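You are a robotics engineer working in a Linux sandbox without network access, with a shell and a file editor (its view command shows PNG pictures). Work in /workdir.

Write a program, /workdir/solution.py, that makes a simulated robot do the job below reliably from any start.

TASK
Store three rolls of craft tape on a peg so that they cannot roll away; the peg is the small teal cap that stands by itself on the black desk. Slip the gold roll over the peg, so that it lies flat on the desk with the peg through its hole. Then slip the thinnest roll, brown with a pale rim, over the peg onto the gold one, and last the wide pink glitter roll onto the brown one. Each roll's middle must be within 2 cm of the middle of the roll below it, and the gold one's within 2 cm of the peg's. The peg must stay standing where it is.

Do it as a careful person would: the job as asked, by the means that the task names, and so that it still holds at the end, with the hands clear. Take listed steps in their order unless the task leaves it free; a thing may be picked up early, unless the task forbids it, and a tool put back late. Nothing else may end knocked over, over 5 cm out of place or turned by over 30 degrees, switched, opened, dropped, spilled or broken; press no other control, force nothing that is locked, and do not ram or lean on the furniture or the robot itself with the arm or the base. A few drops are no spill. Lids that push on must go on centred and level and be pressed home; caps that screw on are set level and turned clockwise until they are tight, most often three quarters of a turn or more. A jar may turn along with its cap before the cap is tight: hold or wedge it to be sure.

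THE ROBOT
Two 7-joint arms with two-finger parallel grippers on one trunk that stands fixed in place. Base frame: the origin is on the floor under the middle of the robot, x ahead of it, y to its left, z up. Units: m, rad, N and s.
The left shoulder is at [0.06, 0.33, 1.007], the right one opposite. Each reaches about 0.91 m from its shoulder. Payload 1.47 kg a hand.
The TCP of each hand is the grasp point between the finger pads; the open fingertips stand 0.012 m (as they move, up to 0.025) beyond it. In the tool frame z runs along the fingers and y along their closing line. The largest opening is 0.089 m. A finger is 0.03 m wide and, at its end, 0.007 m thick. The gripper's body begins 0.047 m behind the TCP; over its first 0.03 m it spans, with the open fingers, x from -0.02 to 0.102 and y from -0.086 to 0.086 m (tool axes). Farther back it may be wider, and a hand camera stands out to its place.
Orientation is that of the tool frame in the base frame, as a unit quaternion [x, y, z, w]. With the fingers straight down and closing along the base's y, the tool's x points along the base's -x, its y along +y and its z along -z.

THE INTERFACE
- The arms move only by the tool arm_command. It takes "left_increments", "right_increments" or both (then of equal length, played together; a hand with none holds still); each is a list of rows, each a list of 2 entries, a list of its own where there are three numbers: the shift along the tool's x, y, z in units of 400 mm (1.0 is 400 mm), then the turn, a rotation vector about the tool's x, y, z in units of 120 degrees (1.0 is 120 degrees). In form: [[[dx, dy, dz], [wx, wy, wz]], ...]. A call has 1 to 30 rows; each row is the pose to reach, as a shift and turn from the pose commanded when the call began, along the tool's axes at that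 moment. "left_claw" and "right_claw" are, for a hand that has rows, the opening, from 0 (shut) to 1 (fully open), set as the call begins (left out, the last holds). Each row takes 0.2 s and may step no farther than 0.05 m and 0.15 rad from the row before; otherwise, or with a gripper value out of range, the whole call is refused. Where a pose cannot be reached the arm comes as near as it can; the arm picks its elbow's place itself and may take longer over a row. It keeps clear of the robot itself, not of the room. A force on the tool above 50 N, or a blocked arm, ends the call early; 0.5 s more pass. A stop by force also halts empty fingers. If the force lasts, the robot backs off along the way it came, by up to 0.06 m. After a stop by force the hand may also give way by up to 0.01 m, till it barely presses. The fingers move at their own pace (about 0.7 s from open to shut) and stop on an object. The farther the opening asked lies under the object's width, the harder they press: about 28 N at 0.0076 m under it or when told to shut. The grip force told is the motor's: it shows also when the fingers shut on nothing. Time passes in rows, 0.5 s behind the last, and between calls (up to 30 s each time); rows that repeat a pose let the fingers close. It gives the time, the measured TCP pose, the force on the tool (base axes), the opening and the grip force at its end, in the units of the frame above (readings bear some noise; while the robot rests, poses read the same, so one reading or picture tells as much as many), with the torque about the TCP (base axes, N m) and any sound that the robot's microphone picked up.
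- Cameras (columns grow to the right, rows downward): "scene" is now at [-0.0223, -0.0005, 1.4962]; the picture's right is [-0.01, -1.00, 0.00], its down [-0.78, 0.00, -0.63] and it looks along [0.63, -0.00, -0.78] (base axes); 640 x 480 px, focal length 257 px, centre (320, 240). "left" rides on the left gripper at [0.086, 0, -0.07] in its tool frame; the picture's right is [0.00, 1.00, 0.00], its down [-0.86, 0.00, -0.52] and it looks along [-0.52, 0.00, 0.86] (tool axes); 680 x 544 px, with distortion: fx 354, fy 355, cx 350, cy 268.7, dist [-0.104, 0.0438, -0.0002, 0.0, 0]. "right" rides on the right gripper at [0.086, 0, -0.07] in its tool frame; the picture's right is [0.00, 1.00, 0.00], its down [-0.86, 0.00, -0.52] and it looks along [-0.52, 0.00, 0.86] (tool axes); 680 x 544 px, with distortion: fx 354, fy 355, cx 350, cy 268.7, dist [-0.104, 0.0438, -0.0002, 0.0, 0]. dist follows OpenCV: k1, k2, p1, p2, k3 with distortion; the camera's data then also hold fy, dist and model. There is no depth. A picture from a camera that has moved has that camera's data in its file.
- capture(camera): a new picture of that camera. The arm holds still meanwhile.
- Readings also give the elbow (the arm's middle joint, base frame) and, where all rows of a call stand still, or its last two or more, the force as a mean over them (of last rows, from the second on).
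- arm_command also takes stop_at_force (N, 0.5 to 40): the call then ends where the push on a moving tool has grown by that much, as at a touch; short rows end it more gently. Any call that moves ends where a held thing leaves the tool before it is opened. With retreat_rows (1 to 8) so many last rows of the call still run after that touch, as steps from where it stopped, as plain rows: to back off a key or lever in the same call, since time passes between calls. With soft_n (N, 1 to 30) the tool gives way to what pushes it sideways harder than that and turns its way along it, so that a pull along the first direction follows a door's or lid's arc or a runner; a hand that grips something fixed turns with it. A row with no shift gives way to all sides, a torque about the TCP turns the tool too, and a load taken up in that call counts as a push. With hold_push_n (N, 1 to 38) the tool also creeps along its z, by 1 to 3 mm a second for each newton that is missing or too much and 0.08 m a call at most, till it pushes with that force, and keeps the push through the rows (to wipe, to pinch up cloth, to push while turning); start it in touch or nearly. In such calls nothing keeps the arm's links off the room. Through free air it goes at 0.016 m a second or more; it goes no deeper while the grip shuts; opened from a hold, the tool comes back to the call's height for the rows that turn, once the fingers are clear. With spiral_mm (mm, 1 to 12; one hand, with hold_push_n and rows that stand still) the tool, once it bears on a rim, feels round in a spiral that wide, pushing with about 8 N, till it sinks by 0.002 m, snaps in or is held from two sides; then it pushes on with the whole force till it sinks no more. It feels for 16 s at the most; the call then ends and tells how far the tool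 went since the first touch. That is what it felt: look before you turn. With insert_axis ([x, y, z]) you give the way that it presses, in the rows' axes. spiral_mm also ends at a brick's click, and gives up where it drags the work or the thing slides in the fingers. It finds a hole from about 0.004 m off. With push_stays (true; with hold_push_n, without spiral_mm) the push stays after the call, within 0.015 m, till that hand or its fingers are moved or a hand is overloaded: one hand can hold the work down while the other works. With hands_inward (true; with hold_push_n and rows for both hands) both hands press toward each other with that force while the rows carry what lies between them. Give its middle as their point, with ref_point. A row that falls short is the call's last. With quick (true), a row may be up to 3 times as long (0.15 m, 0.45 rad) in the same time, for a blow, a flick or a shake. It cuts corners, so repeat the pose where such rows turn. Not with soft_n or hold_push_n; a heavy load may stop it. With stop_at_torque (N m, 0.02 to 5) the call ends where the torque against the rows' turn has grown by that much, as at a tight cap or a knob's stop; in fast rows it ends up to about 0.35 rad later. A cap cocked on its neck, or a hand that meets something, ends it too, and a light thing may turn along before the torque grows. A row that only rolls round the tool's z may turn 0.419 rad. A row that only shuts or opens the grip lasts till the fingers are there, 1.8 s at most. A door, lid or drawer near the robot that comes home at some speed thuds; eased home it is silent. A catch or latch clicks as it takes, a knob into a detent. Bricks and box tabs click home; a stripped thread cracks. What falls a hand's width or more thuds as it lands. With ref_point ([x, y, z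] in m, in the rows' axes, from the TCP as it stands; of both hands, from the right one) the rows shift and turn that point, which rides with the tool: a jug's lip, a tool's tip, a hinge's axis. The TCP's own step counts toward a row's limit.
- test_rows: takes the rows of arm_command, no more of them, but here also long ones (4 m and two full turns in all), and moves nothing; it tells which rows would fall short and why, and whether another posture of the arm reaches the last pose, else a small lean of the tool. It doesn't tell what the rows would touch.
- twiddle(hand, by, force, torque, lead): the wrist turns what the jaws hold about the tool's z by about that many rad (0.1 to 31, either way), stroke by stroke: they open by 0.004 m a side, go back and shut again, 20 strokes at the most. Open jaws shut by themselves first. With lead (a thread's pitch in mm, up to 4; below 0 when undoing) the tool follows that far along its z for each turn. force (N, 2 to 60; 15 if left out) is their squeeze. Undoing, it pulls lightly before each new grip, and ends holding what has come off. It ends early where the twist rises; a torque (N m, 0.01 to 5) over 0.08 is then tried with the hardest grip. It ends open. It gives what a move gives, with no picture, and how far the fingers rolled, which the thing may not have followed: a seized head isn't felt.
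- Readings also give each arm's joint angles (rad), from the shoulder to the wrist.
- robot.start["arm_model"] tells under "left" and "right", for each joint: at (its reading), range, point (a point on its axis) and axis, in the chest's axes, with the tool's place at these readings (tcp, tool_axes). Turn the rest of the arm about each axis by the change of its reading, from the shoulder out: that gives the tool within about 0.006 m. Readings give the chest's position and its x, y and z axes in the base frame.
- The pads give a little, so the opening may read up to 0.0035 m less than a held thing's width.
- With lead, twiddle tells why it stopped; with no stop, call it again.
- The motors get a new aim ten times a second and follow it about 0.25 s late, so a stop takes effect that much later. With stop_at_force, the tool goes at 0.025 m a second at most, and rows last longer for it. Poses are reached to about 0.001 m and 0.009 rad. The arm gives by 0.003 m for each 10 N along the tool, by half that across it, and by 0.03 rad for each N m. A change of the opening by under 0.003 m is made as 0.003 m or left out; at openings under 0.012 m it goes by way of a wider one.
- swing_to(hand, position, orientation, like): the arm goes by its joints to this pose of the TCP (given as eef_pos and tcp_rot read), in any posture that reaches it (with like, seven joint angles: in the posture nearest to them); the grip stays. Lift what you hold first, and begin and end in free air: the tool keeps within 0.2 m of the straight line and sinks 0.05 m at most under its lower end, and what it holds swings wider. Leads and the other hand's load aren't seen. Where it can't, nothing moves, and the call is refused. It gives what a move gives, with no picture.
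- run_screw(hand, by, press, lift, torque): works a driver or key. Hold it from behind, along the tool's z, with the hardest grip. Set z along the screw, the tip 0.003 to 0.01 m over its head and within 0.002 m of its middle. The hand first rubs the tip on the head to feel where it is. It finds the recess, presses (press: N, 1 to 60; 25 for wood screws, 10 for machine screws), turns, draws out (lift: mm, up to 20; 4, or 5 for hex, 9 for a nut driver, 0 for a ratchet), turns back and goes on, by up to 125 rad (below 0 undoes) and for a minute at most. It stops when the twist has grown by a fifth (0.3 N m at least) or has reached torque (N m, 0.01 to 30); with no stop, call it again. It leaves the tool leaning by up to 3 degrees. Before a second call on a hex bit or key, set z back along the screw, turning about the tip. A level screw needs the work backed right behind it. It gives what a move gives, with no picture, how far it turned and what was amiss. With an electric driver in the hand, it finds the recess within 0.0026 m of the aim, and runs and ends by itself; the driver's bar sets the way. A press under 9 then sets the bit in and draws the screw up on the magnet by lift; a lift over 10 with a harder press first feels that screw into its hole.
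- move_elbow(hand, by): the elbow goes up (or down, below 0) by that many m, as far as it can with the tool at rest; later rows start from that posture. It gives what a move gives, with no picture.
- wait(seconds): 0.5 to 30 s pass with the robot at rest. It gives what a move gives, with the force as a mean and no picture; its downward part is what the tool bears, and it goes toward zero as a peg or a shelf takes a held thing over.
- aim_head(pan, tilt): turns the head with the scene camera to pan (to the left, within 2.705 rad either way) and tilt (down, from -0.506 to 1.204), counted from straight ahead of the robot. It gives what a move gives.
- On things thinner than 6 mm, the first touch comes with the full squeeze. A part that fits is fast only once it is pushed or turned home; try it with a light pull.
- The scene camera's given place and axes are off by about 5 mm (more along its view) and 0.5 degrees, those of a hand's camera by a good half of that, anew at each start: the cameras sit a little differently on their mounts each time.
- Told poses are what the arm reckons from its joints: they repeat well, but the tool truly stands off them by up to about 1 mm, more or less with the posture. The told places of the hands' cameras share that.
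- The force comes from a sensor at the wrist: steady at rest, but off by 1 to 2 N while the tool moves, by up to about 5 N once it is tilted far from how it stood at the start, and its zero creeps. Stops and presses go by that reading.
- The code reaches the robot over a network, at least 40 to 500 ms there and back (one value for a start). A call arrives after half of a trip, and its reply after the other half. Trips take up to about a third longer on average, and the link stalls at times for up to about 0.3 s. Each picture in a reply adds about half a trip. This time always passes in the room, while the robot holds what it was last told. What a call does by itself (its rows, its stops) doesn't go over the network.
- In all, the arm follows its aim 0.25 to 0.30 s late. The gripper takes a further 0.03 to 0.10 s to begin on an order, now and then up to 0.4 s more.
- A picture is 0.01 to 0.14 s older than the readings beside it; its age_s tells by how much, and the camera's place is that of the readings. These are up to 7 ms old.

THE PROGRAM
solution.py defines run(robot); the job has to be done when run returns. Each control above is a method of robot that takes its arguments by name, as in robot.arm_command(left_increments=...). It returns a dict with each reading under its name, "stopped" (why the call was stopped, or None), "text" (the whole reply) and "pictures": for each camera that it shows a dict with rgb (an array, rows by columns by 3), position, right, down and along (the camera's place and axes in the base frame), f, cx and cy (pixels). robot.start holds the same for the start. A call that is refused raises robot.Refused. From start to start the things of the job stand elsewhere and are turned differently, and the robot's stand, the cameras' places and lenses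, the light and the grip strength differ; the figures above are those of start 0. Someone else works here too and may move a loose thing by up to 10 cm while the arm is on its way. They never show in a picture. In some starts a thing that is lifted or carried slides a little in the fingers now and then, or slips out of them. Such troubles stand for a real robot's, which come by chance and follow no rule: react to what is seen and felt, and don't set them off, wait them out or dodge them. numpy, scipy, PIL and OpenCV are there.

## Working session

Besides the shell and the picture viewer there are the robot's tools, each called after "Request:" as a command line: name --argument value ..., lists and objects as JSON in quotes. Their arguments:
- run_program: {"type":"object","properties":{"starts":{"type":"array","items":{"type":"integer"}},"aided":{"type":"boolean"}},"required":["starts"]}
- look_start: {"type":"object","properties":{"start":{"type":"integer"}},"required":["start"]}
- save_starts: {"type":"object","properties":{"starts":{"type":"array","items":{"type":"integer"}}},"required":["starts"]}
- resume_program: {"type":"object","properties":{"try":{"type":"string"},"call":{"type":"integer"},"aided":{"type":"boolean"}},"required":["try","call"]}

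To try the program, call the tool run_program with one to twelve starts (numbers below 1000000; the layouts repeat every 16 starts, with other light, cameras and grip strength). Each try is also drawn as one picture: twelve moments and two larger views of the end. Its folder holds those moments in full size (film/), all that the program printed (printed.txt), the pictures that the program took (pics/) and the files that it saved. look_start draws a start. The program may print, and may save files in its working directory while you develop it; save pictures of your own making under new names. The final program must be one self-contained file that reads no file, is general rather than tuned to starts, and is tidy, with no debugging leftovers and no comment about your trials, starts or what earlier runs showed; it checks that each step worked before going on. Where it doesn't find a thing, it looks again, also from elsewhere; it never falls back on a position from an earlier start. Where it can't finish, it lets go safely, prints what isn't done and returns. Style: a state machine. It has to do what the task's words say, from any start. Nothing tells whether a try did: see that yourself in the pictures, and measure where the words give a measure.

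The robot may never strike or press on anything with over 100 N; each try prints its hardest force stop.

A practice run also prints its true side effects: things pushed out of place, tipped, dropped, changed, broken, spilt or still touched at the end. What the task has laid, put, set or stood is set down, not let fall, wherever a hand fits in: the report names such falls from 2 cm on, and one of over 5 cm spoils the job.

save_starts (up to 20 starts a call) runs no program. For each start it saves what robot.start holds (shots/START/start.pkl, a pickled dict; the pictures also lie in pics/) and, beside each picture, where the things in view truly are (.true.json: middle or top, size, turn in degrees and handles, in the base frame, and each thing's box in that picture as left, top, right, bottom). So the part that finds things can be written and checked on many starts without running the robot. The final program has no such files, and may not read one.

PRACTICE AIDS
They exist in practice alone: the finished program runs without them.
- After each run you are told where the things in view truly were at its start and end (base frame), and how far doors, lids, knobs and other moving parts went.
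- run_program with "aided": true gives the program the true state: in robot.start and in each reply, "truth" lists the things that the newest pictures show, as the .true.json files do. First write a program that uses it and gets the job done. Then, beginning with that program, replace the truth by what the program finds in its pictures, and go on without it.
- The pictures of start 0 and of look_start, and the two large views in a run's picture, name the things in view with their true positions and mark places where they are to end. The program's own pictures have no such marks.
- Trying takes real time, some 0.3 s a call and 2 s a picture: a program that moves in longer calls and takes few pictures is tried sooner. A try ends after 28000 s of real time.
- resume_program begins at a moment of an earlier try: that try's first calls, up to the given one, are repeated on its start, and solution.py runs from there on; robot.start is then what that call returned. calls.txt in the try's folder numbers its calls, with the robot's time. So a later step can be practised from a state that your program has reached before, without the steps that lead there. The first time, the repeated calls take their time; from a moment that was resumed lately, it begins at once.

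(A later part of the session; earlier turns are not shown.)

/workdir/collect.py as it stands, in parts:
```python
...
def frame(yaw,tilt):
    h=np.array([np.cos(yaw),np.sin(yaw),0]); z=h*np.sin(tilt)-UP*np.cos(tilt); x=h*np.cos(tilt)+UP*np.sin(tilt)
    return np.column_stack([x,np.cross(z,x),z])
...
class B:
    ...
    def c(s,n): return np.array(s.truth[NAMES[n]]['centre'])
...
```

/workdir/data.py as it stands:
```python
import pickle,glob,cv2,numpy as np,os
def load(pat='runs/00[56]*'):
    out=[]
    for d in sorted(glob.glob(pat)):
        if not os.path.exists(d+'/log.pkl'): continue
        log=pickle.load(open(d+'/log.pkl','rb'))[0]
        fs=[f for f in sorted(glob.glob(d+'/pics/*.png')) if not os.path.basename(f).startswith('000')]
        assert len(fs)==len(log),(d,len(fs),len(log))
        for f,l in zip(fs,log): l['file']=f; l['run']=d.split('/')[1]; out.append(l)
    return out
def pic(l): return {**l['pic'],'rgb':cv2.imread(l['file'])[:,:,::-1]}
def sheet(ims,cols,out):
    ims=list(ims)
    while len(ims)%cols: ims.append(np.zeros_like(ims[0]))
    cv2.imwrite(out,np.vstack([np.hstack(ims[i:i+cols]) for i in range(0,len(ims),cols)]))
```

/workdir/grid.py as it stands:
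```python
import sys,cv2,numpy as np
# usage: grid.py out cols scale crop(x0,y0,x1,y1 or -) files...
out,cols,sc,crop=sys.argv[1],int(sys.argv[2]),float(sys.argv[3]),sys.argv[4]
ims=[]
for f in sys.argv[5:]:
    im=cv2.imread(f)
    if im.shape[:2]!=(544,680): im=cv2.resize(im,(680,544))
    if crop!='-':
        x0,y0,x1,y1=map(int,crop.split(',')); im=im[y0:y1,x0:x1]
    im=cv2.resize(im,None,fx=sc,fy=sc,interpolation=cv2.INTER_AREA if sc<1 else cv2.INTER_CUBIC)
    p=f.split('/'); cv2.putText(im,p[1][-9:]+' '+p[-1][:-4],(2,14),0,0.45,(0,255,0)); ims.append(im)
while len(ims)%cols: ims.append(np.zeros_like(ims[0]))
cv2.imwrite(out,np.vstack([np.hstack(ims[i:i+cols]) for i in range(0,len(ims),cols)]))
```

View /workdir/pics/a.png

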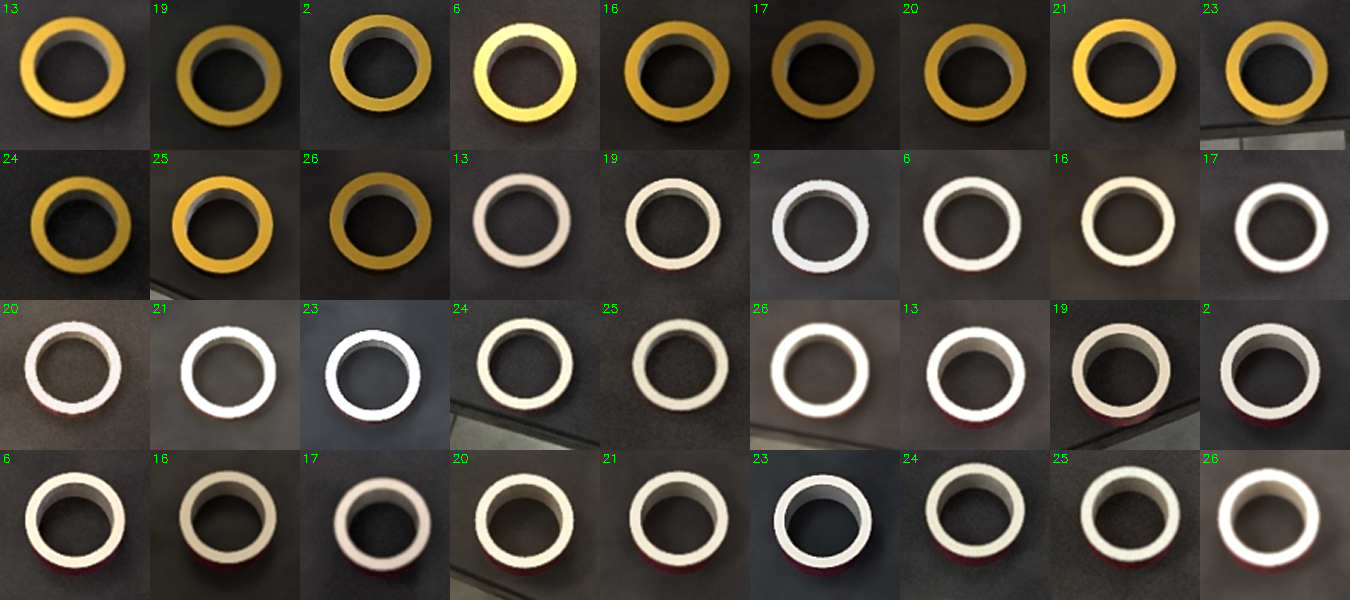

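```bash
mkdir -p /workdir/src; cd /workdir; cat > src/a_vision.py <<'E'
"""Store three rolls of craft tape on the teal peg: gold, then brown, then pink.

A roll is taken across its outside with the hand leaning forward. That lean
reaches the whole front of the desk and puts the hand's camera straight above
the roll, so that the peg is seen through the roll's hole while it is lined up.
Units are metres, radians and newtons, in the base frame.
"""
from dataclasses import dataclass
from enum import Enum, auto

import cv2
import numpy as np
from scipy.ndimage import gaussian_filter1d, maximum_filter
from scipy.spatial.transform import Rotation

UP = np.array([0.0, 0.0, 1.0])


@dataclass(frozen=True)
class Shape:
    """An upright cylinder, with a hole if it is a roll."""
    name: str
    radius: float
    hole: float
    height: float


GOLD = Shape("gold roll", 0.0200, 0.0150, 0.013)
BROWN = Shape("brown roll", 0.0190, 0.0150, 0.008)
PINK = Shape("pink roll", 0.0190, 0.0150, 0.017)
PEG = Shape("peg", 0.0125, 0.0, 0.035)
PALE = Shape("roll with a pale rim", 0.0190, 0.0150, 0.0125)  # brown or pink
ROLLS = (GOLD, BROWN, PINK)

DESK_HEIGHT = 0.75  # a usual desk; the pictures and the fingertips correct it
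WORKSPACE = np.array([[0.35, -0.85], [1.00, 0.85]])  # x, y limits of the search


# ---------------------------------------------------------------- seeing

def heading(yaw):
    yaw = np.asarray(yaw, float)
    return np.stack([np.cos(yaw), np.sin(yaw), np.zeros_like(yaw)], axis=-1)


def apart(a, b):
    """Distance between two points as seen from above."""
    return float(np.hypot(a[0] - b[0], a[1] - b[1]))


class View:
    """A hand camera's picture, read at points of the base frame."""

    def __init__(self, picture, shift=0.0):
        self.origin = np.asarray(picture["position"], float) + shift
        self.axes = np.array([picture[k] for k in ("right", "down", "along")], float)
        self.focal = np.array([picture["f"], picture.get("fy", picture["f"])])
        self.middle = np.array([picture["cx"], picture["cy"]])
        self.dist = np.asarray(picture.get("dist", np.zeros(5)), float)
        self.rgb = cv2.GaussianBlur(np.asarray(picture["rgb"], np.float32), (0, 0), 0.6)
        red, green, blue = cv2.split(self.rgb)
        self.warm = np.log(0.6 * red + 0.4 * green + 25)
        tint = (np.minimum(green, 1.15 * blue) - red) / (green + 10)
        self.teal = green * np.clip(tint / 0.2, 0, 1)

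    def project(self, points):
        local = (points - self.origin) @ self.axes.T
        depth = np.maximum(local[..., 2], 1e-3)
        x, y = local[..., 0] / depth, local[..., 1] / depth
        k1, k2, p1, p2, k3 = self.dist
        r2 = np.minimum(x * x + y * y, 4.0)
        gain = 1 + r2 * (k1 + r2 * (k2 + r2 * k3))
        u = x * gain + 2 * p1 * x * y + p2 * (r2 + 2 * x * x)
        v = y * gain + 2 * p2 * x * y + p1 * (r2 + 2 * y * y)
        return np.stack([u, v], axis=-1) * self.focal + self.middle

    def sample(self, image, points):
        """Values of an image of this view at a 2-D array of points; NaN out of view."""
        pixels = self.project(points).astype(np.float32)
        return cv2.remap(image, pixels, None, cv2.INTER_LINEAR,
                         borderMode=cv2.BORDER_CONSTANT, borderValue=(np.nan,) * 4)

    def at_height(self, point, z):
        """The place at height z on the line of sight to a point."""
        ray = point - self.origin
        return self.origin + ray * (z - self.origin[2]) / ray[2]

    def pixel_size(self, point):
        return np.linalg.norm(point - self.origin) / self.focal[0]

    def slant(self, point):
        """How far from straight above a point is seen."""
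        return np.arctan2(apart(point, self.origin), self.origin[2] - point[2])

    def plane(self, z, near=None, reach=None):
        """A millimetre grid on the level z, within reach of a point or all round."""
        if near is None:
            near, reach = self.origin, 1.6 * (self.origin[2] - z)
        low = np.maximum(near[:2] - reach, WORKSPACE[0])
        high = np.minimum(near[:2] + reach, WORKSPACE[1])
        x, y = np.meshgrid(*(np.arange(a, max(b, a + 0.002), 0.001) for a, b in zip(low, high)))
        return np.stack([x, y, np.full_like(x, z)], axis=-1)


@dataclass
class Sighting:
    """The top face of a roll or the peg, as one picture shows it."""
    shape: Shape
    top: np.ndarray  # its middle; the distance comes from its apparent size
    share: float     # how much of its outline was seen
    oval: float      # how far the outline is from a level circle


def around(image, radius, count=16):
    """A millimetre image shifted to each of count points of a circle."""
    pad = int(radius * 1000) + 2
    padded = np.pad(image, pad, constant_values=np.nan)
    rows, columns = image.shape
    steps = np.round(heading(np.arange(count) * 2 * np.pi / count) * radius * 1000).astype(int)
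    return np.stack([padded[pad + dy:pad + dy + rows, pad + dx:pad + dx + columns]
                     for dx, dy, _ in steps])


def all_but(count, stack):
    """The least value along the first axis once the count lowest are left out."""
    return np.partition(np.nan_to_num(stack, nan=-1.0), count, axis=0)[count]


def peaks(score, grid, least):
    """Grid points of the score's highest local maxima."""
    score = cv2.GaussianBlur(score.astype(np.float32), (0, 0), 1.0)
    found = np.argwhere((score > least) & (score == maximum_filter(score, 21)))
    return [grid[i, j] for i, j in sorted(found, key=lambda ij: -score[tuple(ij)])[:12]]


def fit_outline(view, image, top, edges, spans, least_step):
    """Fit level circles round top to the edges in an image.

    edges lists (radius, sign of the step going outward). Each pass looks
    within a span of the circles so far. Gives top, share and oval, or None.
    """
    angles = np.arange(72) * 2 * np.pi / 72
    rays = heading(angles)
    for span in spans:
        pixel = view.pixel_size(top)
        step = pixel / 3
        count = int(max(span, 1.5 * pixel) / step)
        offsets = np.arange(-count - 9, count + 10) * step
        terms, gaps = [], []
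        for radius, sign in edges:
            profile = view.sample(image, top + rays[:, None] * (radius + offsets)[:, None])
            slope = sign * 3 * gaussian_filter1d(profile, 2.0, axis=1, order=1)[:, 8:-8]
            slope = np.nan_to_num(slope)
            best = slope[:, 1:-1].argmax(axis=1) + 1
            before, peak, after = (slope[np.arange(72), best + i] for i in (-1, 0, 1))
            seen = (peak > least_step) & (peak >= before) & (peak >= after)
            fine = 0.5 * (before - after) / np.minimum(before - 2 * peak + after, -1e-9)
            gaps.append((offsets[8:-8][best] + fine * step)[seen])
            bloom = sign * (len(edges) > 1)
            terms.append(np.column_stack([rays[:, :2], np.full(72, radius), np.full(72, bloom),
                                          np.cos(2 * angles), np.sin(2 * angles)])[seen])
        terms, gaps = np.vstack(terms), np.concatenate(gaps)
        if len(gaps) < 24 * len(edges):
            return None
        limit = max(0.0004, 0.7 * pixel)
        weights = np.ones(len(gaps))
        for width in (6, 4, 3, 2, 1.5, 1, 1, 1):
            fit = np.linalg.lstsq(terms[:, :4] * weights[:, None], gaps * weights, rcond=None)[0]
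            misses = gaps - terms[:, :4] @ fit
            weights = 1 / (1 + (misses / (width * limit)) ** 2)
        seen_at = top + [fit[0], fit[1], 0.0]
        top = view.origin + (seen_at - view.origin) / np.clip(1 + fit[2], 0.7, 1.4)
    loose = 1 / (1 + (misses / (3 * limit)) ** 2)
    oval = np.linalg.lstsq(terms * loose[:, None], gaps * loose, rcond=None)[0][4:]
    return top, np.sum(np.abs(misses) < limit) / (72 * len(edges)), float(np.hypot(*oval))


def fit_roll(view, shape, top, spans=(0.003, 0.002, 0.001), hole=True):
    edges = [(shape.radius, -1), (shape.hole, 1)] if hole else [(shape.radius, -1)]
    fit = fit_outline(view, view.warm, top, edges, spans, 0.025)
    return fit and Sighting(shape, *fit)


def fit_peg(view, top, spans=(0.003, 0.002, 0.001)):
    fit = fit_outline(view, view.teal, top, [(PEG.radius, -1)], spans, 3.0)
    return fit and Sighting(PEG, *fit)


def median_colour(view, points):
    colours = view.sample(view.rgb, points).reshape(-1, 3)
    colours = colours[np.isfinite(colours[:, 0])]
    return np.median(colours, axis=0) + 3 if len(colours) else np.full(3, np.nan)


def band(top, radii, angles=np.arange(24) * np.pi / 12):
    return top + heading(angles)[:, None] * np.asarray(radii)[:, None]


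def yellowness(view, top):
    """How yellow a rim is: near 0 for a pale one in any light."""
    rim = median_colour(view, band(top, [0.0165, 0.0175]))
    return 1 - rim[2] / rim[0]


def wall_depth(view, top):
    """How far down a roll's hole its lining goes, seen on the side facing the camera."""
    away = np.arctan2(*(top - view.origin)[1::-1])
    depths = np.arange(0.0, 0.028, 0.0005)
    wall = band(top, [PALE.hole], away + np.linspace(-0.6, 0.6, 15)) - depths[:, None] * UP
    fall = -gaussian_filter1d(np.median(view.sample(view.warm, wall), axis=0), 2.0, order=1)
    foot = (fall == maximum_filter(fall, 7)) & (depths > 0.005) & (depths < 0.022)
    return depths[np.argmax(np.where(foot, fall, 0))] if foot.any() else np.nan


def name_roll(view, top):
    """Which roll this is; PALE where the view is too steep to tell brown from pink."""
    if yellowness(view, top) > 0.38:
        return GOLD
    if view.slant(top) > 0.3:
        depth = wall_depth(view, top)
        for shape in (BROWN, PINK):
            if abs(depth - shape.height) < 0.0035:
                return shape
    return PALE


def find_rolls(view, z, near=None, reach=None):
    """Rolls lying flat with their tops near height z: bright rims, dark inside and out."""
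    grid = view.plane(z, near, reach)
    image = view.sample(view.warm, grid)
    rim = around(image, 0.017)
    score = np.minimum(all_but(4, rim - around(image, 0.0235)),
                       all_but(7, rim - around(image, 0.010)))
    found = []
    for top in peaks(score, grid, 0.2):
        rough = fit_roll(view, PALE, top)
        if rough:
            seen = fit_roll(view, name_roll(view, rough.top), rough.top, (0.002, 0.001))
            if seen and seen.share > 0.6 and abs(seen.top[2] - z) < 0.04:
                found.append(seen)
    return found


def find_pegs(view, z, near=None, reach=None):
    """Plain teal discs of the peg's size near height z."""
    grid = view.plane(z, near, reach)
    image = view.sample(view.teal, grid)
    face = around(image, 0.009)
    score = np.minimum(all_but(2, face - around(image, 0.016)), all_but(0, face))
    found = []
    for top in peaks(score, grid, 12.0):
        seen = fit_peg(view, top)
        if seen and seen.share > 0.6 and abs(seen.top[2] - z) < 0.04:
            found.append(seen)
    return found
E
cat > tv.py <<'E'
import sys,time; sys.path.insert(0,'src')
from data import *
from a_vision import *
np.set_printoptions(precision=2,suppress=True,linewidth=200)
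S={'gold':GOLD,'brown':BROWN,'pink':PINK,'peg':PEG}
D=load(sys.argv[1] if len(sys.argv)>1 else 'runs/00[56]*'); R={}; t0=time.time(); n=0
for l in D:
    tag=l['tag'].split()[0]
    if tag not in('survey','approach','hover','cal','down'): continue
    v=View(pic(l)); n+=1
    F=find_rolls(v,0.7625)+find_pegs(v,0.785); used=set()
    for k,t in l['truth'].items():
        if not t: continue
        top=np.array(t['centre']); top[2]=round(top[2]-S[k].height/2+0.0001,3)+S[k].height
        px=v.project(top); inside=30<px[0]<650 and 30<px[1]<330
        m=[i for i,f in enumerate(F) if (f.shape is PEG)==(k=='peg') and apart(v.at_height(f.top,top[2]),top)<0.012]
        used|=set(m)
        if k!='peg' and apart(top,l['truth']['peg']['centre'] if l['truth']['peg'] else [0,0])<0.01: continue
        if not m:
            if inside or (k in l['tag']) or (k=='peg' and tag=='cal'): print('MISS',l['file'],l['tag'],k,px)
            continue
        f=F[m[0]]
        if f.shape not in(S[k],PALE) or (f.shape is PALE and (k=='gold' or l['tag']=='approach '+k)): print('WRONG',l['file'],l['tag'],k,f.shape.name,v.slant(f.top),wall_depth(v,f.top))
        if k!='peg': f=fit_roll(v,S[k],f.top)
        e=(v.at_height(f.top,top[2])-top)*1000
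        R.setdefault((tag if tag=='survey' or k in l['tag'] or (k=='peg' and tag=='cal') else 'other',k),[]).append([e[0],e[1],(f.top[2]-top[2])*1000,f.share,f.oval*1000,yellowness(v,f.top),wall_depth(v,f.top)*1000 if v.slant(f.top)>0.3 else np.nan])
    for i,f in enumerate(F):
        if i not in used: print('FALSE',l['file'],l['tag'],f.shape.name,f.top*1000,f.share)
print((time.time()-t0)/n)
import warnings; warnings.simplefilter('ignore')
for k,a in sorted(R.items()):
    a=np.array(a); print(k,len(a),'mean',np.nanmean(a,0),'sd',np.nanstd(a,0)[:3],'min',np.nanmin(a,0)[3:],'max',np.nanmax(a,0)[4:])
E
python3 tv.py
```

```text
MISS runs/005_start13/pics/018_right.png hover gold gold [350.08 365.5 ]
MISS runs/005_start13/pics/022_right.png down gold gold [185.24 387.56]
MISS runs/005_start13/pics/042_right.png down gold peg [30.39 76.04]
MISS runs/005_start13/pics/109_left.png down pink pink [352.63 370.79]
MISS runs/005_start13/pics/130_left.png down pink pink [348.71 372.42]
MISS runs/005_start19/pics/019_right.png hover gold gold [348.65 367.15]
MISS runs/005_start19/pics/023_right.png down gold gold [349.26 370.62]
MISS runs/005_start19/pics/115_left.png down pink pink [351.28 371.3 ]
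MISS runs/005_start2/pics/018_right.png hover gold gold [348.89 370.06]
MISS runs/005_start2/pics/022_right.png down gold gold [348.84 374.29]
WRONG runs/005_start2/pics/055_left.png approach brown brown roll with a pale rim 0.29965906382503893 0.008
WRONG runs/005_start2/pics/078_left.png approach brown brown roll with a pale rim 0.29708048362932865 0.0085
WRONG runs/005_start2/pics/098_left.png approach brown brown roll with a pale rim 0.29757470143927983 0.008
MISS runs/005_start2/pics/129_left.png hover pink pink [349.64 367.58]
MISS runs/005_start2/pics/132_left.png down pink pink [350.55 372.39]
WRONG runs/005_start6/pics/011_right.png cal gold roll with a pale rim 0.3332684908194514 0.0135
WRONG runs/005_start6/pics/014_right.png cal gold roll with a pale rim 0.3296135706783127 0.0135
MISS runs/005_start6/pics/087_right.png hover pink pink [353.19 366.32]
MISS runs/005_start6/pics/091_right.png down pink pink [353.75 372.44]
WRONG runs/006_start16/pics/009_right.png cal gold roll with a pale rim 0.8783179826973917 0.0125
MISS runs/006_start16/pics/018_right.png hover gold gold [351.64 367.43]
MISS runs/006_start16/pics/022_right.png down gold gold [351.44 370.81]
MISS runs/006_start16/pics/091_left.png down pink pink [348.71 372.88]
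MISS runs/006_start17/pics/019_right.png hover gold gold [348.9  366.03]
MISS runs/006_start17/pics/023_right.png down gold gold [347.71 369.94]
WRONG runs/006_start17/pics/039_right.png approach gold pink brown roll 1.0063216433338298 0.0055
MISS runs/006_start17/pics/041_right.png hover gold gold [349.37 365.65]
MISS runs/006_start17/pics/045_right.png down gold gold [350.35 369.04]
WRONG runs/006_start17/pics/078_left.png approach brown brown roll with a pale rim 0.29902672455658164 0.0085
MISS runs/006_start17/pics/085_left.png down brown brown [345.19 368.41]
MISS runs/006_start17/pics/108_left.png approach pink peg [508.55 212.99]
MISS runs/006_start17/pics/114_left.png down pink pink [339.4  372.85]
MISS runs/006_start20/pics/023_right.png down gold gold [351.71 370.08]
MISS runs/006_start20/pics/096_right.png down pink pink [353.81 371.62]
WRONG runs/006_start21/pics/022_right.png down gold gold roll with a pale rim 0.4584959896934709 0.013000000000000001
MISS runs/006_start21/pics/110_left.png down pink pink [349.6  371.25]
MISS runs/006_start23/pics/019_right.png hover gold gold [352.01 367.3 ]
MISS runs/006_start23/pics/023_right.png down gold gold [351.87 372.82]
MISS runs/006_start24/pics/029_right.png down gold gold [349.2  369.02]
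MISS runs/006_start24/pics/051_right.png down gold gold [351.41 370.35]
MISS runs/006_start24/pics/139_left.png down pink pink [349.1 372.9]
MISS runs/006_start25/pics/082_left.png down brown peg [637.66  56.07]
MISS runs/006_start25/pics/111_left.png down pink pink [350.1  374.73]
MISS runs/006_start25/pics/132_left.png down pink pink [349.89 369.54]
MISS runs/006_start26/pics/019_right.png hover gold gold [350.72 368.38]
MISS runs/006_start26/pics/023_right.png down gold gold [349.43 372.15]
MISS runs/006_start26/pics/047_right.png down gold gold [350.64 372.99]
MISS runs/006_start26/pics/118_left.png down pink pink [349.7  370.41]
0.2460584787674892
('approach', 'brown') 16 mean [1.5  0.64 6.52 0.95 0.06 0.07 8.12] sd [1.74 1.8  3.87] min [ 0.9   0.02 -0.    7.5 ] max [0.09 0.17 8.5 ]
('approach', 'gold') 20 mean [ 0.5  -0.13  7.08  0.95  0.04  0.72 12.87] sd [1.42 1.55 3.02] min [ 0.87  0.01  0.46 12.5 ] max [ 0.06  0.77 13.  ]
('approach', 'pink') 14 mean [ 0.76  0.34  4.4   0.98  0.03  0.1  16.64] sd [1.79 1.35 3.34] min [ 0.95  0.01  0.01 16.  ] max [ 0.07  0.23 17.5 ]
('cal', 'peg') 72 mean [ 0.66 -0.08  0.35  0.99  0.06  0.37   nan] sd [1.55 1.71 3.43] min [ 0.93  0.01 -0.04   nan] max [0.14 0.75  nan]
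('down', 'brown') 15 mean [1.06 0.58 2.79 0.91 0.07 0.14 8.  ] sd [1.85 1.67 2.87] min [0.82 0.01 0.02 8.  ] max [0.14 0.28 8.  ]
('down', 'gold') 6 mean [-0.47  0.63  6.13  0.8   0.09  0.57 12.5 ] sd [1.55 1.27 2.44] min [ 0.64  0.01  0.06 12.5 ] max [ 0.24  0.76 12.5 ]
('down', 'pink') 1 mean [0.24 1.91 1.72 0.5  0.11 0.08  nan] sd [0. 0. 0.] min [0.5  0.11 0.08  nan] max [0.11 0.08  nan]
('hover', 'brown') 16 mean [1.21 0.53 3.76 1.   0.04 0.13  nan] sd [1.8  1.84 4.01] min [0.97 0.02 0.    nan] max [0.06 0.27  nan]
('hover', 'gold') 11 mean [ 0.04 -0.23  2.35  0.92  0.03  0.73 13.  ] sd [1.05 1.42 3.26] min [ 0.68  0.01  0.65 13.  ] max [ 0.06  0.76 13.  ]
('hover', 'pink') 12 mean [ 1.09 -0.32  1.51  0.85  0.05  0.15   nan] sd [1.5  1.75 4.46] min [0.41 0.01 0.05  nan] max [0.19 0.24  nan]
('other', 'brown') 18 mean [0.36 2.74 8.92 0.97 0.05 0.12 7.89] sd [1.71 1.85 2.49] min [0.82 0.02 0.   7.5 ] max [0.12 0.2  8.  ]
('other', 'gold') 6 mean [ 0.43 -1.13  6.72  0.94  0.03  0.5  12.75] sd [0.58 2.64 2.8 ] min [ 0.85  0.01  0.3  12.5 ] max [ 0.06  0.76 13.  ]
('other', 'peg') 41 mean [ 0.7   0.68  0.85  0.89  0.11  0.03 12.89] sd [1.94 3.02 6.08] min [ 0.67  0.02 -0.18  0.  ] max [ 0.42  0.35 21.5 ]
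('other', 'pink') 45 mean [ 1.13 -0.09  5.93  0.98  0.04  0.1  16.12] sd [2.16 3.01 3.8 ] min [ 0.75  0.01 -0.03  5.5 ] max [ 0.09  0.26 17.  ]
('survey', 'brown') 15 mean [0.98 1.27 9.9  0.96 0.08 0.07 8.32] sd [2.97 2.97 4.85] min [ 0.88  0.02 -0.    7.5 ] max [0.13 0.16 9.  ]
('survey', 'gold') 13 mean [ 1.03 -0.22 10.7   0.93  0.09  0.66 13.38] sd [1.88 1.93 3.05] min [ 0.8   0.01  0.6  12.5 ] max [ 0.17  0.7  14.5 ]
('survey', 'peg') 21 mean [ 0.78  2.01  3.75  0.96  0.24 -0.   10.9 ] sd [2.28 3.19 7.62] min [ 0.9   0.02 -0.22  7.  ] max [ 0.48  0.14 18.  ]
('survey', 'pink') 14 mean [ 0.21  1.34  7.79  0.99  0.06  0.07 16.62] sd [2.76 2.65 4.24] min [ 0.95  0.03  0.   16.  ] max [ 0.12  0.21 17.  ]
```

```bash
cd /workdir; python3 - <<'E'
s=open('src/a_vision.py').read()
a=s.index('def fit_outline'); b=s.index('def find_pegs')
s=s[:a]+'''def fit_outline(view, shape, top, spans=(0.003, 0.002, 0.001)):
    """Fit a level circle to the outline of a top face that lies near top.

    Each pass looks, within its span of the circle so far, for the steepest
    fall of brightness outward. Gives a Sighting, or None.
    """
    image = view.teal if shape is PEG else view.warm
    angles = np.arange(72) * 2 * np.pi / 72
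    rays = heading(angles)
    waves = np.column_stack([rays[:, :2], np.full(72, shape.radius),
                             np.cos(2 * angles), np.sin(2 * angles)])
    for span in spans:
        pixel = view.pixel_size(top)
        count = int(3 * max(span / pixel, 1.5)) + 9
        offsets = np.arange(-count, count + 1) * pixel / 3
        profile = view.sample(image, top + rays[:, None] * (shape.radius + offsets)[:, None])
        fall = np.nan_to_num(-3 * gaussian_filter1d(profile, 2.0, axis=1, order=1))
        best = fall[:, 9:-9].argmax(axis=1) + 9
        before, peak, after = (fall[np.arange(72), best + i] for i in (-1, 0, 1))
        seen = (peak > 2.0) & (peak >= before) & (peak >= after)
        if seen.sum() < 24:
            return None
        fine = 0.5 * (before - after) / np.minimum(before - 2 * peak + after, -1e-9)
        gaps, terms = (offsets[best] + fine * pixel / 3)[seen], waves[seen]
        limit = max(0.0004, 0.7 * pixel)
        weights = np.ones(len(gaps))
        for width in (6, 4, 3, 2, 1.5, 1, 1, 1):
            fit = weighted_fit(terms[:, :3], gaps, weights)
            misses = gaps - terms[:, :3] @ fit
            weights = 1 / (1 + (misses / (width * limit)) ** 2)
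        ray = top + [fit[0], fit[1], 0.0] - view.origin
        top = view.origin + ray / np.clip(1 + fit[2], 0.7, 1.4)
    oval = weighted_fit(terms, gaps, 1 / (1 + (misses / (3 * limit)) ** 2))[3:]
    return Sighting(shape, top, np.sum(np.abs(misses) < limit) / 72, float(np.hypot(*oval)))


def weighted_fit(terms, values, weights):
    return np.linalg.lstsq(terms * weights[:, None], values * weights, rcond=None)[0]


def band(top, radii, angles=np.arange(24) * np.pi / 12):
    """Points on level circles round top."""
    return top + heading(angles)[:, None] * np.asarray(radii)[:, None]


def median_colour(view, points):
    colours = view.sample(view.rgb, points).reshape(-1, 3)
    colours = colours[np.isfinite(colours[:, 0])]
    return np.median(colours, axis=0) + 3 if len(colours) else np.full(3, np.nan)


def yellowness(view, top):
    """How much yellower a rim is than the black desk round it."""
    rim = median_colour(view, band(top, [0.0165, 0.0175]))
    desk = median_colour(view, band(top, [0.028, 0.032]))
    return 1 - (rim[2] / rim[0]) / np.clip(desk[2] / desk[0], 0.75, 1.0)


def wall_depth(view, top):
    """How far down a roll's hole its lining goes, on the side that faces the camera."""
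    away = np.arctan2(*(top - view.origin)[1::-1])
    depths = np.arange(0.0, 0.028, 0.0005)
    wall = band(top, [PALE.hole], away + np.linspace(-0.6, 0.6, 15)) - depths[:, None] * UP
    shade = np.median(np.log(view.sample(view.warm, wall) + 25), axis=0)
    fall = -gaussian_filter1d(shade, 2.0, order=1)
    foot = (fall == maximum_filter(fall, 7)) & (depths > 0.005) & (depths < 0.022)
    return depths[np.argmax(np.where(foot, fall, 0))] if foot.any() else np.nan


def name_roll(view, top):
    """Which roll this is, by the colour of its rim or else by its width; PALE if unclear."""
    if yellowness(view, top) > 0.36:
        return GOLD
    if 0.25 < view.slant(top) < 0.85:
        depth = wall_depth(view, top)
        for shape in ROLLS:
            if abs(depth - shape.height) < 0.0016:
                return shape
    return PALE


def find_rolls(view, z, near=None, reach=None):
    """Rolls lying flat with their tops near height z: bright rims, darker inside and out."""
    grid = view.plane(z, near, reach)
    image = np.log(view.sample(view.warm, grid) + 25)
    rim = around(image, 0.017)
    score = np.minimum(all_but(4, rim - around(image, 0.0235)),
                       all_but(7, rim - around(image, 0.010)))
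    found = []
    for top in peaks(score, grid, 0.2):
        rough = fit_outline(view, PALE, top)
        if rough:
            seen = fit_outline(view, name_roll(view, rough.top), rough.top, (0.002, 0.001))
            if seen and seen.share > 0.6 and abs(seen.top[2] - z) < 0.04:
                found.append(seen)
    return found


'''+s[b:]
s=s.replace('self.warm = np.log(0.6 * red + 0.4 * green + 25)','self.warm = 0.6 * red + 0.4 * green').replace('seen = fit_peg(view, top)','seen = fit_outline(view, PEG, top)')
open('src/a_vision.py','w').write(s)
t=open('tv.py').read().replace('fit_roll(v,','fit_outline(v,')
open('tv.py','w').write(t)
E
python3 tv.py
cat > tv2.py <<'E'
import sys,time; sys.path.insert(0,'src')
from data import *
from a_vision import *
np.set_printoptions(precision=1,suppress=True,linewidth=200)
S={'gold':GOLD,'brown':BROWN,'pink':PINK,'peg':PEG}
D=load(); R={}
def Rz(y): return Rotation.from_euler('z',y).as_matrix()
cal={}; B={}
for l in D:
    tag=l['tag'].split()[0]; p,Rm=l['pose']; yaw=np.arctan2(Rm[1,2],Rm[0,2]); key=(l['run'],l['hand'])
    if tag=='cal':
        v=View(pic(l)); f=find_pegs(v,0.785,v.origin,0.06)[0]; P=v.at_height(f.top,0.785); T=np.array(l['truth']['peg']['centre'])
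        cal.setdefault(key,[]).append((yaw,P,f.top[2]-0.785))
        if len(cal[key])==3:
            A=np.vstack([np.hstack([np.eye(2),Rz(y)[:2,:2]]) for y,_,_ in cal[key]]); b=np.concatenate([P[:2] for _,P,_ in cal[key]])
            x=np.linalg.lstsq(A,b,rcond=None)[0]; B[key]=np.r_[x[2:],np.mean([c[2] for c in cal[key]])]
            print(key,'bias',B[key]*1000,'raw',(Rz(-yaw)@(P-T))[:2]*1000,'pegerr',(x[:2]-T[:2])*1000,'res',np.abs(A@x-b).max().round(5)*1000)
    if tag in('closed','lifted','near','over','close','seated','open','after','check','hover','down') and (l['w']>0.035):
        k=l['tag'].split()[1]; v=View(pic(l),-Rz(yaw)@B[key]); t=l['truth'][k]; top=np.array(t['centre'])+UP*(S[k].height/2)
        if tag in('after','check','hover','down'):
            F=[f for f in find_rolls(v,top[2],top,0.05)]
            f=F and fit_outline(v,S[k],F[0].top)
        else:
            guess=p+Rm@[-0.015,0,0.024]+UP*(S[k].height-0.001)
            f=fit_outline(v,S[k],guess,(0.004,0.002,0.001))
        if not f or f.share<0.6: print('POOR',l['file'],l['tag'],f and f.share); continue
        row=list(Rz(-yaw)@(f.top-top)*1000)+[f.share*10,f.oval*1e4]
        if tag in('near','over','close','seated','open','after','check'):
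            T=np.array(l['truth']['peg']['centre']); T[2]=0.785
            G=find_pegs(v,0.785,T,0.05)
            if not G: print('NOPEG',l['file'],l['tag']); continue
            g=G[0]; row+=list(Rz(-yaw)@((v.at_height(g.top,0.785)-f.top)-(T-top))*1000)[:2]+[(g.top[2]-0.785)*1000,g.share*10]
        R.setdefault((tag,k),[]).append(row)
for k,a in sorted(R.items()):
    a=np.array(a); print(k,len(a),'mean',a.mean(0),'sd',a.std(0),'absmax',np.abs(a).max(0)[[0,1,2,4]+([5,6] if a.shape[1]>5 else [])],'minshare',a.min(0)[[3,-1]])
E
python3 tv2.py
```

```text
MISS runs/005_start13/pics/022_right.png down gold gold [185.24 387.56]
MISS runs/005_start13/pics/042_right.png down gold peg [30.39 76.04]
WRONG runs/006_start16/pics/009_right.png cal gold roll with a pale rim 0.8782313180966261 0.0125
MISS runs/006_start17/pics/085_left.png down brown brown [345.19 368.41]
MISS runs/006_start17/pics/108_left.png approach pink peg [508.55 212.99]
MISS runs/006_start25/pics/082_left.png down brown peg [637.66  56.07]
0.2588325096255958
('approach', 'brown') 16 mean [ 1.47  0.67  8.34  1.    0.02 -0.01  8.5 ] sd [1.74 1.81 3.69] min [ 1.    0.01 -0.18  8.  ] max [0.05 0.12 9.  ]
('approach', 'gold') 20 mean [ 0.47 -0.1   8.09  1.    0.02  0.69 13.08] sd [1.42 1.55 3.06] min [ 1.   0.   0.4 12.5] max [ 0.04  0.73 13.5 ]
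('approach', 'pink') 14 mean [ 0.71  0.38  5.77  1.    0.03  0.02 16.75] sd [1.79 1.35 3.32] min [ 1.    0.01 -0.14 16.5 ] max [ 0.05  0.13 17.5 ]
('cal', 'peg') 72 mean [ 0.66 -0.08  0.35  0.99  0.06  0.32   nan] sd [1.55 1.71 3.43] min [ 0.93  0.01 -0.04   nan] max [0.14 0.71  nan]
('down', 'brown') 15 mean [0.93 0.59 5.2  1.   0.01 0.06 8.  ] sd [1.87 1.7  2.76] min [ 1.    0.   -0.08  8.  ] max [0.02 0.14 8.  ]
('down', 'gold') 17 mean [-0.14 -0.19  5.61  0.98  0.02  0.63 12.5 ] sd [1.7  1.3  2.67] min [ 0.81  0.   -0.07 12.5 ] max [ 0.12  0.73 12.5 ]
('down', 'pink') 14 mean [ 0.82 -0.13  2.24  0.99  0.01  0.05   nan] sd [1.4  1.78 3.28] min [ 0.83  0.   -0.14   nan] max [0.07 0.12  nan]
('hover', 'brown') 16 mean [1.14 0.58 6.29 1.   0.02 0.06  nan] sd [1.81 1.85 3.76] min [ 1.    0.   -0.14   nan] max [0.04 0.14  nan]
('hover', 'gold') 19 mean [-0.05 -0.16  7.14  0.99  0.02  0.72 13.5 ] sd [1.48 1.33 2.83] min [ 0.83  0.    0.64 13.5 ] max [ 0.05  0.76 13.5 ]
('hover', 'pink') 14 mean [ 0.86 -0.03  3.92  0.99  0.02  0.08   nan] sd [1.4  1.83 3.23] min [ 0.92  0.   -0.11   nan] max [0.11 0.15  nan]
('other', 'brown') 18 mean [ 0.36  2.73 10.15  0.96  0.04  0.05  7.92] sd [1.7  1.84 2.88] min [ 0.76  0.   -0.06  7.5 ] max [0.11 0.16 8.5 ]
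('other', 'gold') 6 mean [ 0.44 -1.11  7.73  1.    0.02  0.46 12.92] sd [0.59 2.62 2.8 ] min [ 1.    0.01  0.27 12.5 ] max [ 0.04  0.73 13.  ]
('other', 'peg') 41 mean [ 0.7   0.68  0.85  0.89  0.11 -0.04 12.89] sd [1.94 3.02 6.08] min [ 0.67  0.02 -0.2   0.  ] max [ 0.42  0.27 21.5 ]
('other', 'pink') 45 mean [ 1.1  -0.1   7.14  0.98  0.04  0.02 16.1 ] sd [2.15 3.   3.82] min [ 0.71  0.   -0.17  5.5 ] max [ 0.15  0.13 17.5 ]
('survey', 'brown') 15 mean [ 0.97  1.29 16.22  0.99  0.06 -0.03  8.61] sd [2.98 2.97 4.8 ] min [ 0.86  0.01 -0.15  7.5 ] max [ 0.22  0.1  10.  ]
('survey', 'gold') 13 mean [ 1.01 -0.17 14.39  1.    0.03  0.64 13.58] sd [1.86 1.92 3.38] min [ 0.99  0.01  0.57 12.5 ] max [ 0.09  0.67 15.  ]
('survey', 'peg') 21 mean [ 0.78  2.01  3.75  0.96  0.24 -0.05 10.9 ] sd [2.28 3.19 7.62] min [ 0.9   0.02 -0.22  7.  ] max [ 0.48  0.01 18.  ]
('survey', 'pink') 14 mean [ 0.16  1.37 13.45  1.    0.05 -0.02 16.83] sd [2.75 2.66 5.01] min [ 1.    0.01 -0.14 16.5 ] max [ 0.12  0.08 18.5 ]
('005_start13', 'right') bias [0.5 1.3 4.7] raw [0.4 1.5] pegerr [-0.2  0.2] res 0.05
POOR runs/005_start13/pics/022_right.png down gold []
POOR runs/005_start13/pics/029_right.png open gold None
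POOR runs/005_start13/pics/031_right.png after gold []
('005_start13', 'left') bias [ 0.   0.8 -1.9] raw [-0.2 -0.7] pegerr [-0.9 -1.2] res 0.12000000000000001
POOR runs/005_start13/pics/118_left.png open pink None
POOR runs/005_start13/pics/120_left.png after pink []
NOPEG runs/005_start13/pics/122_left.png check pink
NOPEG runs/005_start13/pics/146_left.png open pink
('005_start19', 'right') bias [-3.  -0.5  4.1] raw [-3.2 -1.2] pegerr [ 0.1 -0.7] res 0.02
POOR runs/005_start19/pics/033_right.png open gold None
POOR runs/005_start19/pics/035_right.png after gold []
('005_start19', 'left') bias [ 0.5  2.1 -0.2] raw [0.5 1.9] pegerr [-0.2 -0.4] res 0.2
POOR runs/005_start19/pics/097_left.png close brown 0.4444444444444444
('005_start2', 'right') bias [3.7 1.6 0.7] raw [ 3.7 -1.4] pegerr [ 0.8 -3. ] res 0.19
('005_start2', 'left') bias [-1.7  3.   1.8] raw [-1.1  2.7] pegerr [ 0.4 -0.5] res 0.09000000000000001
POOR runs/005_start2/pics/071_left.png open brown None
POOR runs/005_start2/pics/073_left.png after brown []
NOPEG runs/005_start2/pics/076_left.png check brown
POOR runs/005_start2/pics/091_left.png open brown None
POOR runs/005_start2/pics/093_left.png after brown []
NOPEG runs/005_start2/pics/096_left.png check brown
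NOPEG runs/005_start2/pics/152_left.png check pink
('005_start6', 'right') bias [-0.3  0.7  1.8] raw [-0.2  0.7] pegerr [ 0. -0.] res 0.030000000000000002
('005_start6', 'left') bias [-1.1  2.1  5.7] raw [-1.7  1.9] pegerr [-0.7 -0.1] res 0.16
('006_start16', 'right') bias [-1.9  0.5  6.7] raw [-1.5  0.2] pegerr [ 0.5 -0.2] res 0.030000000000000002
POOR runs/006_start16/pics/041_right.png after gold []
('006_start16', 'left') bias [ 3.8 -1.1 -4.6] raw [ 2.9 -0.7] pegerr [-0.4  1. ] res 0.12000000000000001
NOPEG runs/006_start16/pics/069_left.png near brown
('006_start17', 'right') bias [1.  2.1 1.8] raw [0.8 0.8] pegerr [ 0.3 -1.2] res 0.05
POOR runs/006_start17/pics/032_right.png open gold None
POOR runs/006_start17/pics/034_right.png after gold []
NOPEG runs/006_start17/pics/066_right.png check gold
('006_start17', 'left') bias [ 2.2 -1.5 -8.4] raw [ 2.4 -1.8] pegerr [-0.2 -0.5] res 0.12000000000000001
NOPEG runs/006_start17/pics/101_left.png open brown
NOPEG runs/006_start17/pics/103_left.png after brown
POOR runs/006_start17/pics/105_left.png check brown []
NOPEG runs/006_start17/pics/120_left.png near pink
NOPEG runs/006_start17/pics/123_left.png over pink
('006_start20', 'right') bias [ 0.7 -0.3 -0.8] raw [0.6 1. ] pegerr [-0.5  1.1] res 0.060000000000000005
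NOPEG runs/006_start20/pics/045_right.png check gold
('006_start20', 'left') bias [1.8 0.8 0.1] raw [2.1 0.7] pegerr [ 0.2 -0.2] res 0.06999999999999999
POOR runs/006_start20/pics/076_left.png close brown 0.3888888888888889
('006_start21', 'right') bias [1.  1.  2.1] raw [1.2 0.7] pegerr [ 0.3 -0.2] res 0.08
POOR runs/006_start21/pics/029_right.png open gold None
POOR runs/006_start21/pics/031_right.png after gold []
('006_start21', 'left') bias [ 0.7 -0.2  0.3] raw [ 1.  -0.6] pegerr [ 0.  -0.3] res 0.17
('006_start23', 'right') bias [ 0.4 -0.7 -1.2] raw [ 1.4 -0.3] pegerr [0.8 0.7] res 0.18000000000000002
POOR runs/006_start23/pics/027_right.png lifted gold 0.4861111111111111
('006_start23', 'left') bias [ 0.3  2.1 -2.2] raw [-0.2  1.7] pegerr [-0.5 -0.1] res 0.1
POOR runs/006_start23/pics/070_left.png over brown 0.4583333333333333
NOPEG runs/006_start23/pics/075_left.png seated brown
('006_start24', 'right') bias [ 1.4 -2.3 -3.8] raw [ 0.3 -2.3] pegerr [-1.1 -0.5] res 0.1
POOR runs/006_start24/pics/038_right.png open gold None
NOPEG runs/006_start24/pics/040_right.png after gold
('006_start24', 'left') bias [4.6 0.4 1.1] raw [ 4.4 -0.1] pegerr [-0.4 -0.3] res 0.02
POOR runs/006_start24/pics/098_left.png open brown None
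('006_start25', 'right') bias [ 0.1  2.2 -2.6] raw [-0.4  1.4] pegerr [-0.  -0.9] res 0.12999999999999998
('006_start25', 'left') bias [ 1.2  0.5 -1.9] raw [ 2.5 -2. ] pegerr [-1.  -2.4] res 0.66
POOR runs/006_start25/pics/069_left.png open brown None
POOR runs/006_start25/pics/120_left.png open pink None
POOR runs/006_start25/pics/122_left.png after pink []
('006_start26', 'right') bias [-0.2 -1.5  0.6] raw [ 0.8 -1.8] pegerr [1.1 0.1] res 0.1
POOR runs/006_start26/pics/033_right.png open gold None
NOPEG runs/006_start26/pics/035_right.png after gold
NOPEG runs/006_start26/pics/038_right.png check gold
('006_start26', 'left') bias [0.3 2.9 4.4] raw [0.8 3.4] pegerr [0.6 0. ] res 0.12000000000000001
NOPEG runs/006_start26/pics/095_left.png near brown
('after', 'brown') 13 mean [ 0.5 -0.9  8.6  9.2  1.4 -0.6  0.4  0.1  9.6] sd [1.2 1.5 1.4 1.2 0.9 0.9 0.9 1.6 0.4] absmax [ 3.9  4.5 11.1  3.3  2.7  2.4] minshare [6.5 8.8]
('after', 'gold') 11 mean [ 0.1 -0.2  7.1 10.   0.2 -0.1 -0.2  0.2 10. ] sd [0.6 0.9 0.4 0.  0.1 0.3 0.4 0.8 0.1] absmax [1.2 2.7 7.9 0.3 0.7 0.8] minshare [10.   9.7]
('after', 'pink') 12 mean [ 0.1 -0.3  6.4  9.7  0.5 -0.2  0.1 -9.2  9.7] sd [0.6 1.1 1.5 1.  1.3 0.4 0.5 1.7 0.4] absmax [ 0.9  2.8 11.2  4.9  1.4  1.2] minshare [6.4 8.8]
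('check', 'brown') 13 mean [-1.9 -0.8  7.5  9.1  0.8  1.6  0.4  1.5  8.2] sd [1.2 1.3 1.4 0.3 0.3 0.6 0.7 2.8 0.6] absmax [ 3.3  3.9 11.6  1.4  2.5  2.4] minshare [8.5 7.1]
('check', 'gold') 15 mean [-2.3 -0.1  8.6  9.8  0.4  2.1 -0.1 -3.6  7.7] sd [1.1 1.6 1.1 0.5 0.2 0.7 1.4 5.1 1.1] absmax [ 5.9  2.8 10.3  0.9  4.4  3.2] minshare [8.3 6.2]
('check', 'pink') 12 mean [-2.1 -0.5  7.2  9.8  0.2  1.9  0.1 -3.5  7.9] sd [1.1 1.4 1.5 0.1 0.2 0.5 0.6 6.1 0.9] absmax [ 3.2  3.4 11.7  0.5  3.   1.2] minshare [9.7 6.4]
('close', 'brown') 10 mean [ 0.  -0.2  3.7  9.3  1.1  0.1 -0.3 -2.   9.7] sd [0.6 1.1 0.7 0.6 0.3 0.3 0.3 0.9 0.4] absmax [1.5 3.2 4.9 1.5 0.7 0.6] minshare [7.9 8.6]
('close', 'gold') 12 mean [ 0.1 -0.5  4.5  9.8  0.7 -0.2  0.   1.1  9.5] sd [0.6 1.  0.6 0.3 0.3 0.3 0.3 0.8 0.4] absmax [1.2 3.  5.6 1.2 0.7 0.5] minshare [9.2 8.6]
('close', 'pink') 12 mean [-0.2 -0.6  3.4  9.6  0.8  0.1  0.2 -0.8  9.2] sd [0.5 1.1 0.8 0.4 0.4 0.3 0.3 1.  0.7] absmax [1.1 3.3 4.8 1.2 0.6 0.6] minshare [9.  7.5]
('closed', 'brown') 15 mean [ 0.2 -0.5  4.1  9.4  1.1] sd [0.6 0.8 0.8 0.5 0.4] absmax [1.6 2.6 5.6 1.6] minshare [8.8 0.3]
('closed', 'gold') 16 mean [ 0.  -0.4  4.8  9.2  0.8] sd [0.6 0.9 0.4 0.6 0.4] absmax [1.5 2.7 5.5 1.6] minshare [7.6 0.3]
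('closed', 'pink') 14 mean [ 0.  -0.6  3.6  9.6  0.8] sd [0.7 0.9 0.7 0.6 0.4] absmax [1.7 2.4 4.9 1.3] minshare [7.9 0.3]
('down', 'brown') 16 mean [ 0.2 -0.5  4.3 10.   0.1] sd [0.6 0.9 0.7 0.  0.1] absmax [1.5 2.5 5.6 0.2] minshare [10.  0.]
('down', 'gold') 17 mean [-0.1 -0.5  5.   9.8  0.2] sd [0.7 1.  0.4 0.6 0.3] absmax [1.6 2.7 5.9 1.2] minshare [8.1 0. ]
('down', 'pink') 14 mean [ 0.1 -0.7  3.8  9.9  0.1] sd [0.6 1.  0.7 0.4 0.2] absmax [1.3 2.7 5.  0.7] minshare [8.3 0. ]
('hover', 'brown') 16 mean [ 0.3 -0.6  6.1 10.   0.2] sd [0.7 0.7 0.7 0.  0.1] absmax [1.9 2.3 7.2 0.4] minshare [10.  0.]
('hover', 'gold') 19 mean [-0.2 -0.2  6.6  9.9  0.2] sd [0.9 0.9 0.5 0.4 0.1] absmax [2.3 3.  7.4 0.5] minshare [8.3 0. ]
('hover', 'pink') 14 mean [ 0.1 -0.6  5.5  9.9  0.2] sd [0.7 0.9 0.6 0.2 0.3] absmax [1.5 2.3 6.6 1.1] minshare [9.2 0. ]
('lifted', 'brown') 15 mean [ 0.2 -0.6  3.7  9.2  1. ] sd [0.7 0.9 0.9 0.5 0.3] absmax [1.6 2.8 5.6 1.5] minshare [8.3 0.4]
('lifted', 'gold') 15 mean [ 0.1 -0.5  4.4  9.1  0.7] sd [0.6 0.8 0.4 0.4 0.3] absmax [1.1 2.3 5.3 1.4] minshare [8.5 0.2]
('lifted', 'pink') 14 mean [ 0.1 -0.6  3.1  9.3  0.7] sd [0.7 0.9 0.8 0.9 0.3] absmax [1.3 2.5 4.4 1.1] minshare [6.8 0.1]
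('near', 'brown') 10 mean [-0.  -0.6  3.8  9.4  1.  -0.3  0.  -1.8  8. ] sd [0.3 0.7 0.9 0.4 0.4 0.4 0.4 2.7 0.7] absmax [0.7 2.8 5.2 1.4 0.8 0.5] minshare [8.9 6.9]
('near', 'gold') 12 mean [ 0.2 -0.5  4.4  9.7  0.7 -0.3 -0.   1.7  9. ] sd [0.6 1.1 0.5 0.4 0.3 0.4 0.4 0.9 0.5] absmax [1.2 2.8 5.7 1.3 0.7 0.8] minshare [8.9 8.3]
('near', 'pink') 11 mean [-0.  -0.4  3.3  9.6  0.8 -0.5  0.1  0.9  8.3] sd [0.6 1.1 0.7 0.4 0.4 0.5 0.1 1.2 0.5] absmax [1.3 3.  4.5 1.3 1.8 0.3] minshare [9.  7.4]
('open', 'brown') 11 mean [ 0.1 -0.7  5.1  9.6  1.5 -0.2  0.2 -0.6  8.8] sd [0.6 1.1 1.3 0.5 1.  0.5 0.5 0.7 0.6] absmax [1.4 3.7 7.2 3.1 1.6 1. ] minshare [8.5 7.9]
('open', 'gold') 12 mean [ 0.1 -0.4  5.  10.   0.1  0.  -0.1 -1.4 10. ] sd [0.6 0.9 0.4 0.  0.  0.3 0.3 0.6 0.1] absmax [1.1 2.7 6.  0.2 0.7 0.7] minshare [10.   9.6]
('open', 'pink') 11 mean [-0.  -0.4  3.8  9.8  0.4 -0.   0.1 -5.2  7.6] sd [0.5 1.2 0.6 0.6 0.9 0.6 0.6 2.4 0.9] absmax [1.1 3.2 4.9 3.1 1.5 1.1] minshare [8.1 6.1]
('over', 'brown') 11 mean [ 0.  -0.3  3.5  9.3  1.1  0.2 -0.2 -1.2  9.8] sd [0.5 0.8 0.8 0.8 0.4 0.2 0.3 0.6 0.3] absmax [1.1 2.4 4.9 1.7 0.6 0.6] minshare [7.4 8.9]
('over', 'gold') 12 mean [ 0.1 -0.5  4.4  9.8  0.7 -0.1  0.2  2.   9.4] sd [0.6 0.9 0.6 0.4 0.3 0.2 0.3 0.6 0.4] absmax [1.  2.8 5.7 1.2 0.6 0.7] minshare [9.  8.8]
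('over', 'pink') 11 mean [-0.1 -0.4  3.1  9.6  0.7  0.1  0.   0.   9.9] sd [0.6 1.  0.7 0.4 0.4 0.2 0.4 0.8 0.2] absmax [1.4 2.8 4.2 1.2 0.4 0.8] minshare [9.  9.4]
('seated', 'brown') 11 mean [ 0.  -0.5  4.2  8.3  1.9  0.2 -0.  -3.9  7.2] sd [0.6 1.1 1.2 1.  1.1 0.5 0.5 2.7 0.7] absmax [1.5 3.7 6.  3.7 1.1 1.2] minshare [6.7 6.4]
('seated', 'gold') 12 mean [ 0.1 -0.5  4.9  9.7  0.8  0.  -0.1 -1.5  9.8] sd [0.6 0.8 0.4 0.4 0.3 0.4 0.3 0.7 0.3] absmax [1.2 2.3 5.8 1.3 0.7 0.7] minshare [9.  8.9]
('seated', 'pink') 12 mean [-0.  -0.4  3.5  9.4  0.9  0.  -0.  -5.3  7.7] sd [0.5 1.2 0.8 0.6 0.5 0.5 0.5 2.6 0.8] absmax [1.  3.2 4.6 1.8 1.2 0.8] minshare [7.9 6.1]
```

```bash
cd /workdir; python3 grid.py pics/a.png 5 1 210,170,490,450 runs/006_start17/pics/{103,105,120,123}_left.png runs/006_start16/pics/069_left.png runs/006_start26/pics/095_left.png runs/006_start23/pics/070_left.png runs/006_start23/pics/027_right.png runs/006_start24/pics/02{5,9}_right.png; ls runs/006_start24/pics | sed -n 8,16p | tr '\n' ' '
```

```text
004_left.png 005_right.json 005_right.png 009_right.json 009_right.png 011_right.json 011_right.png 014_right.json 014_right.png 
```

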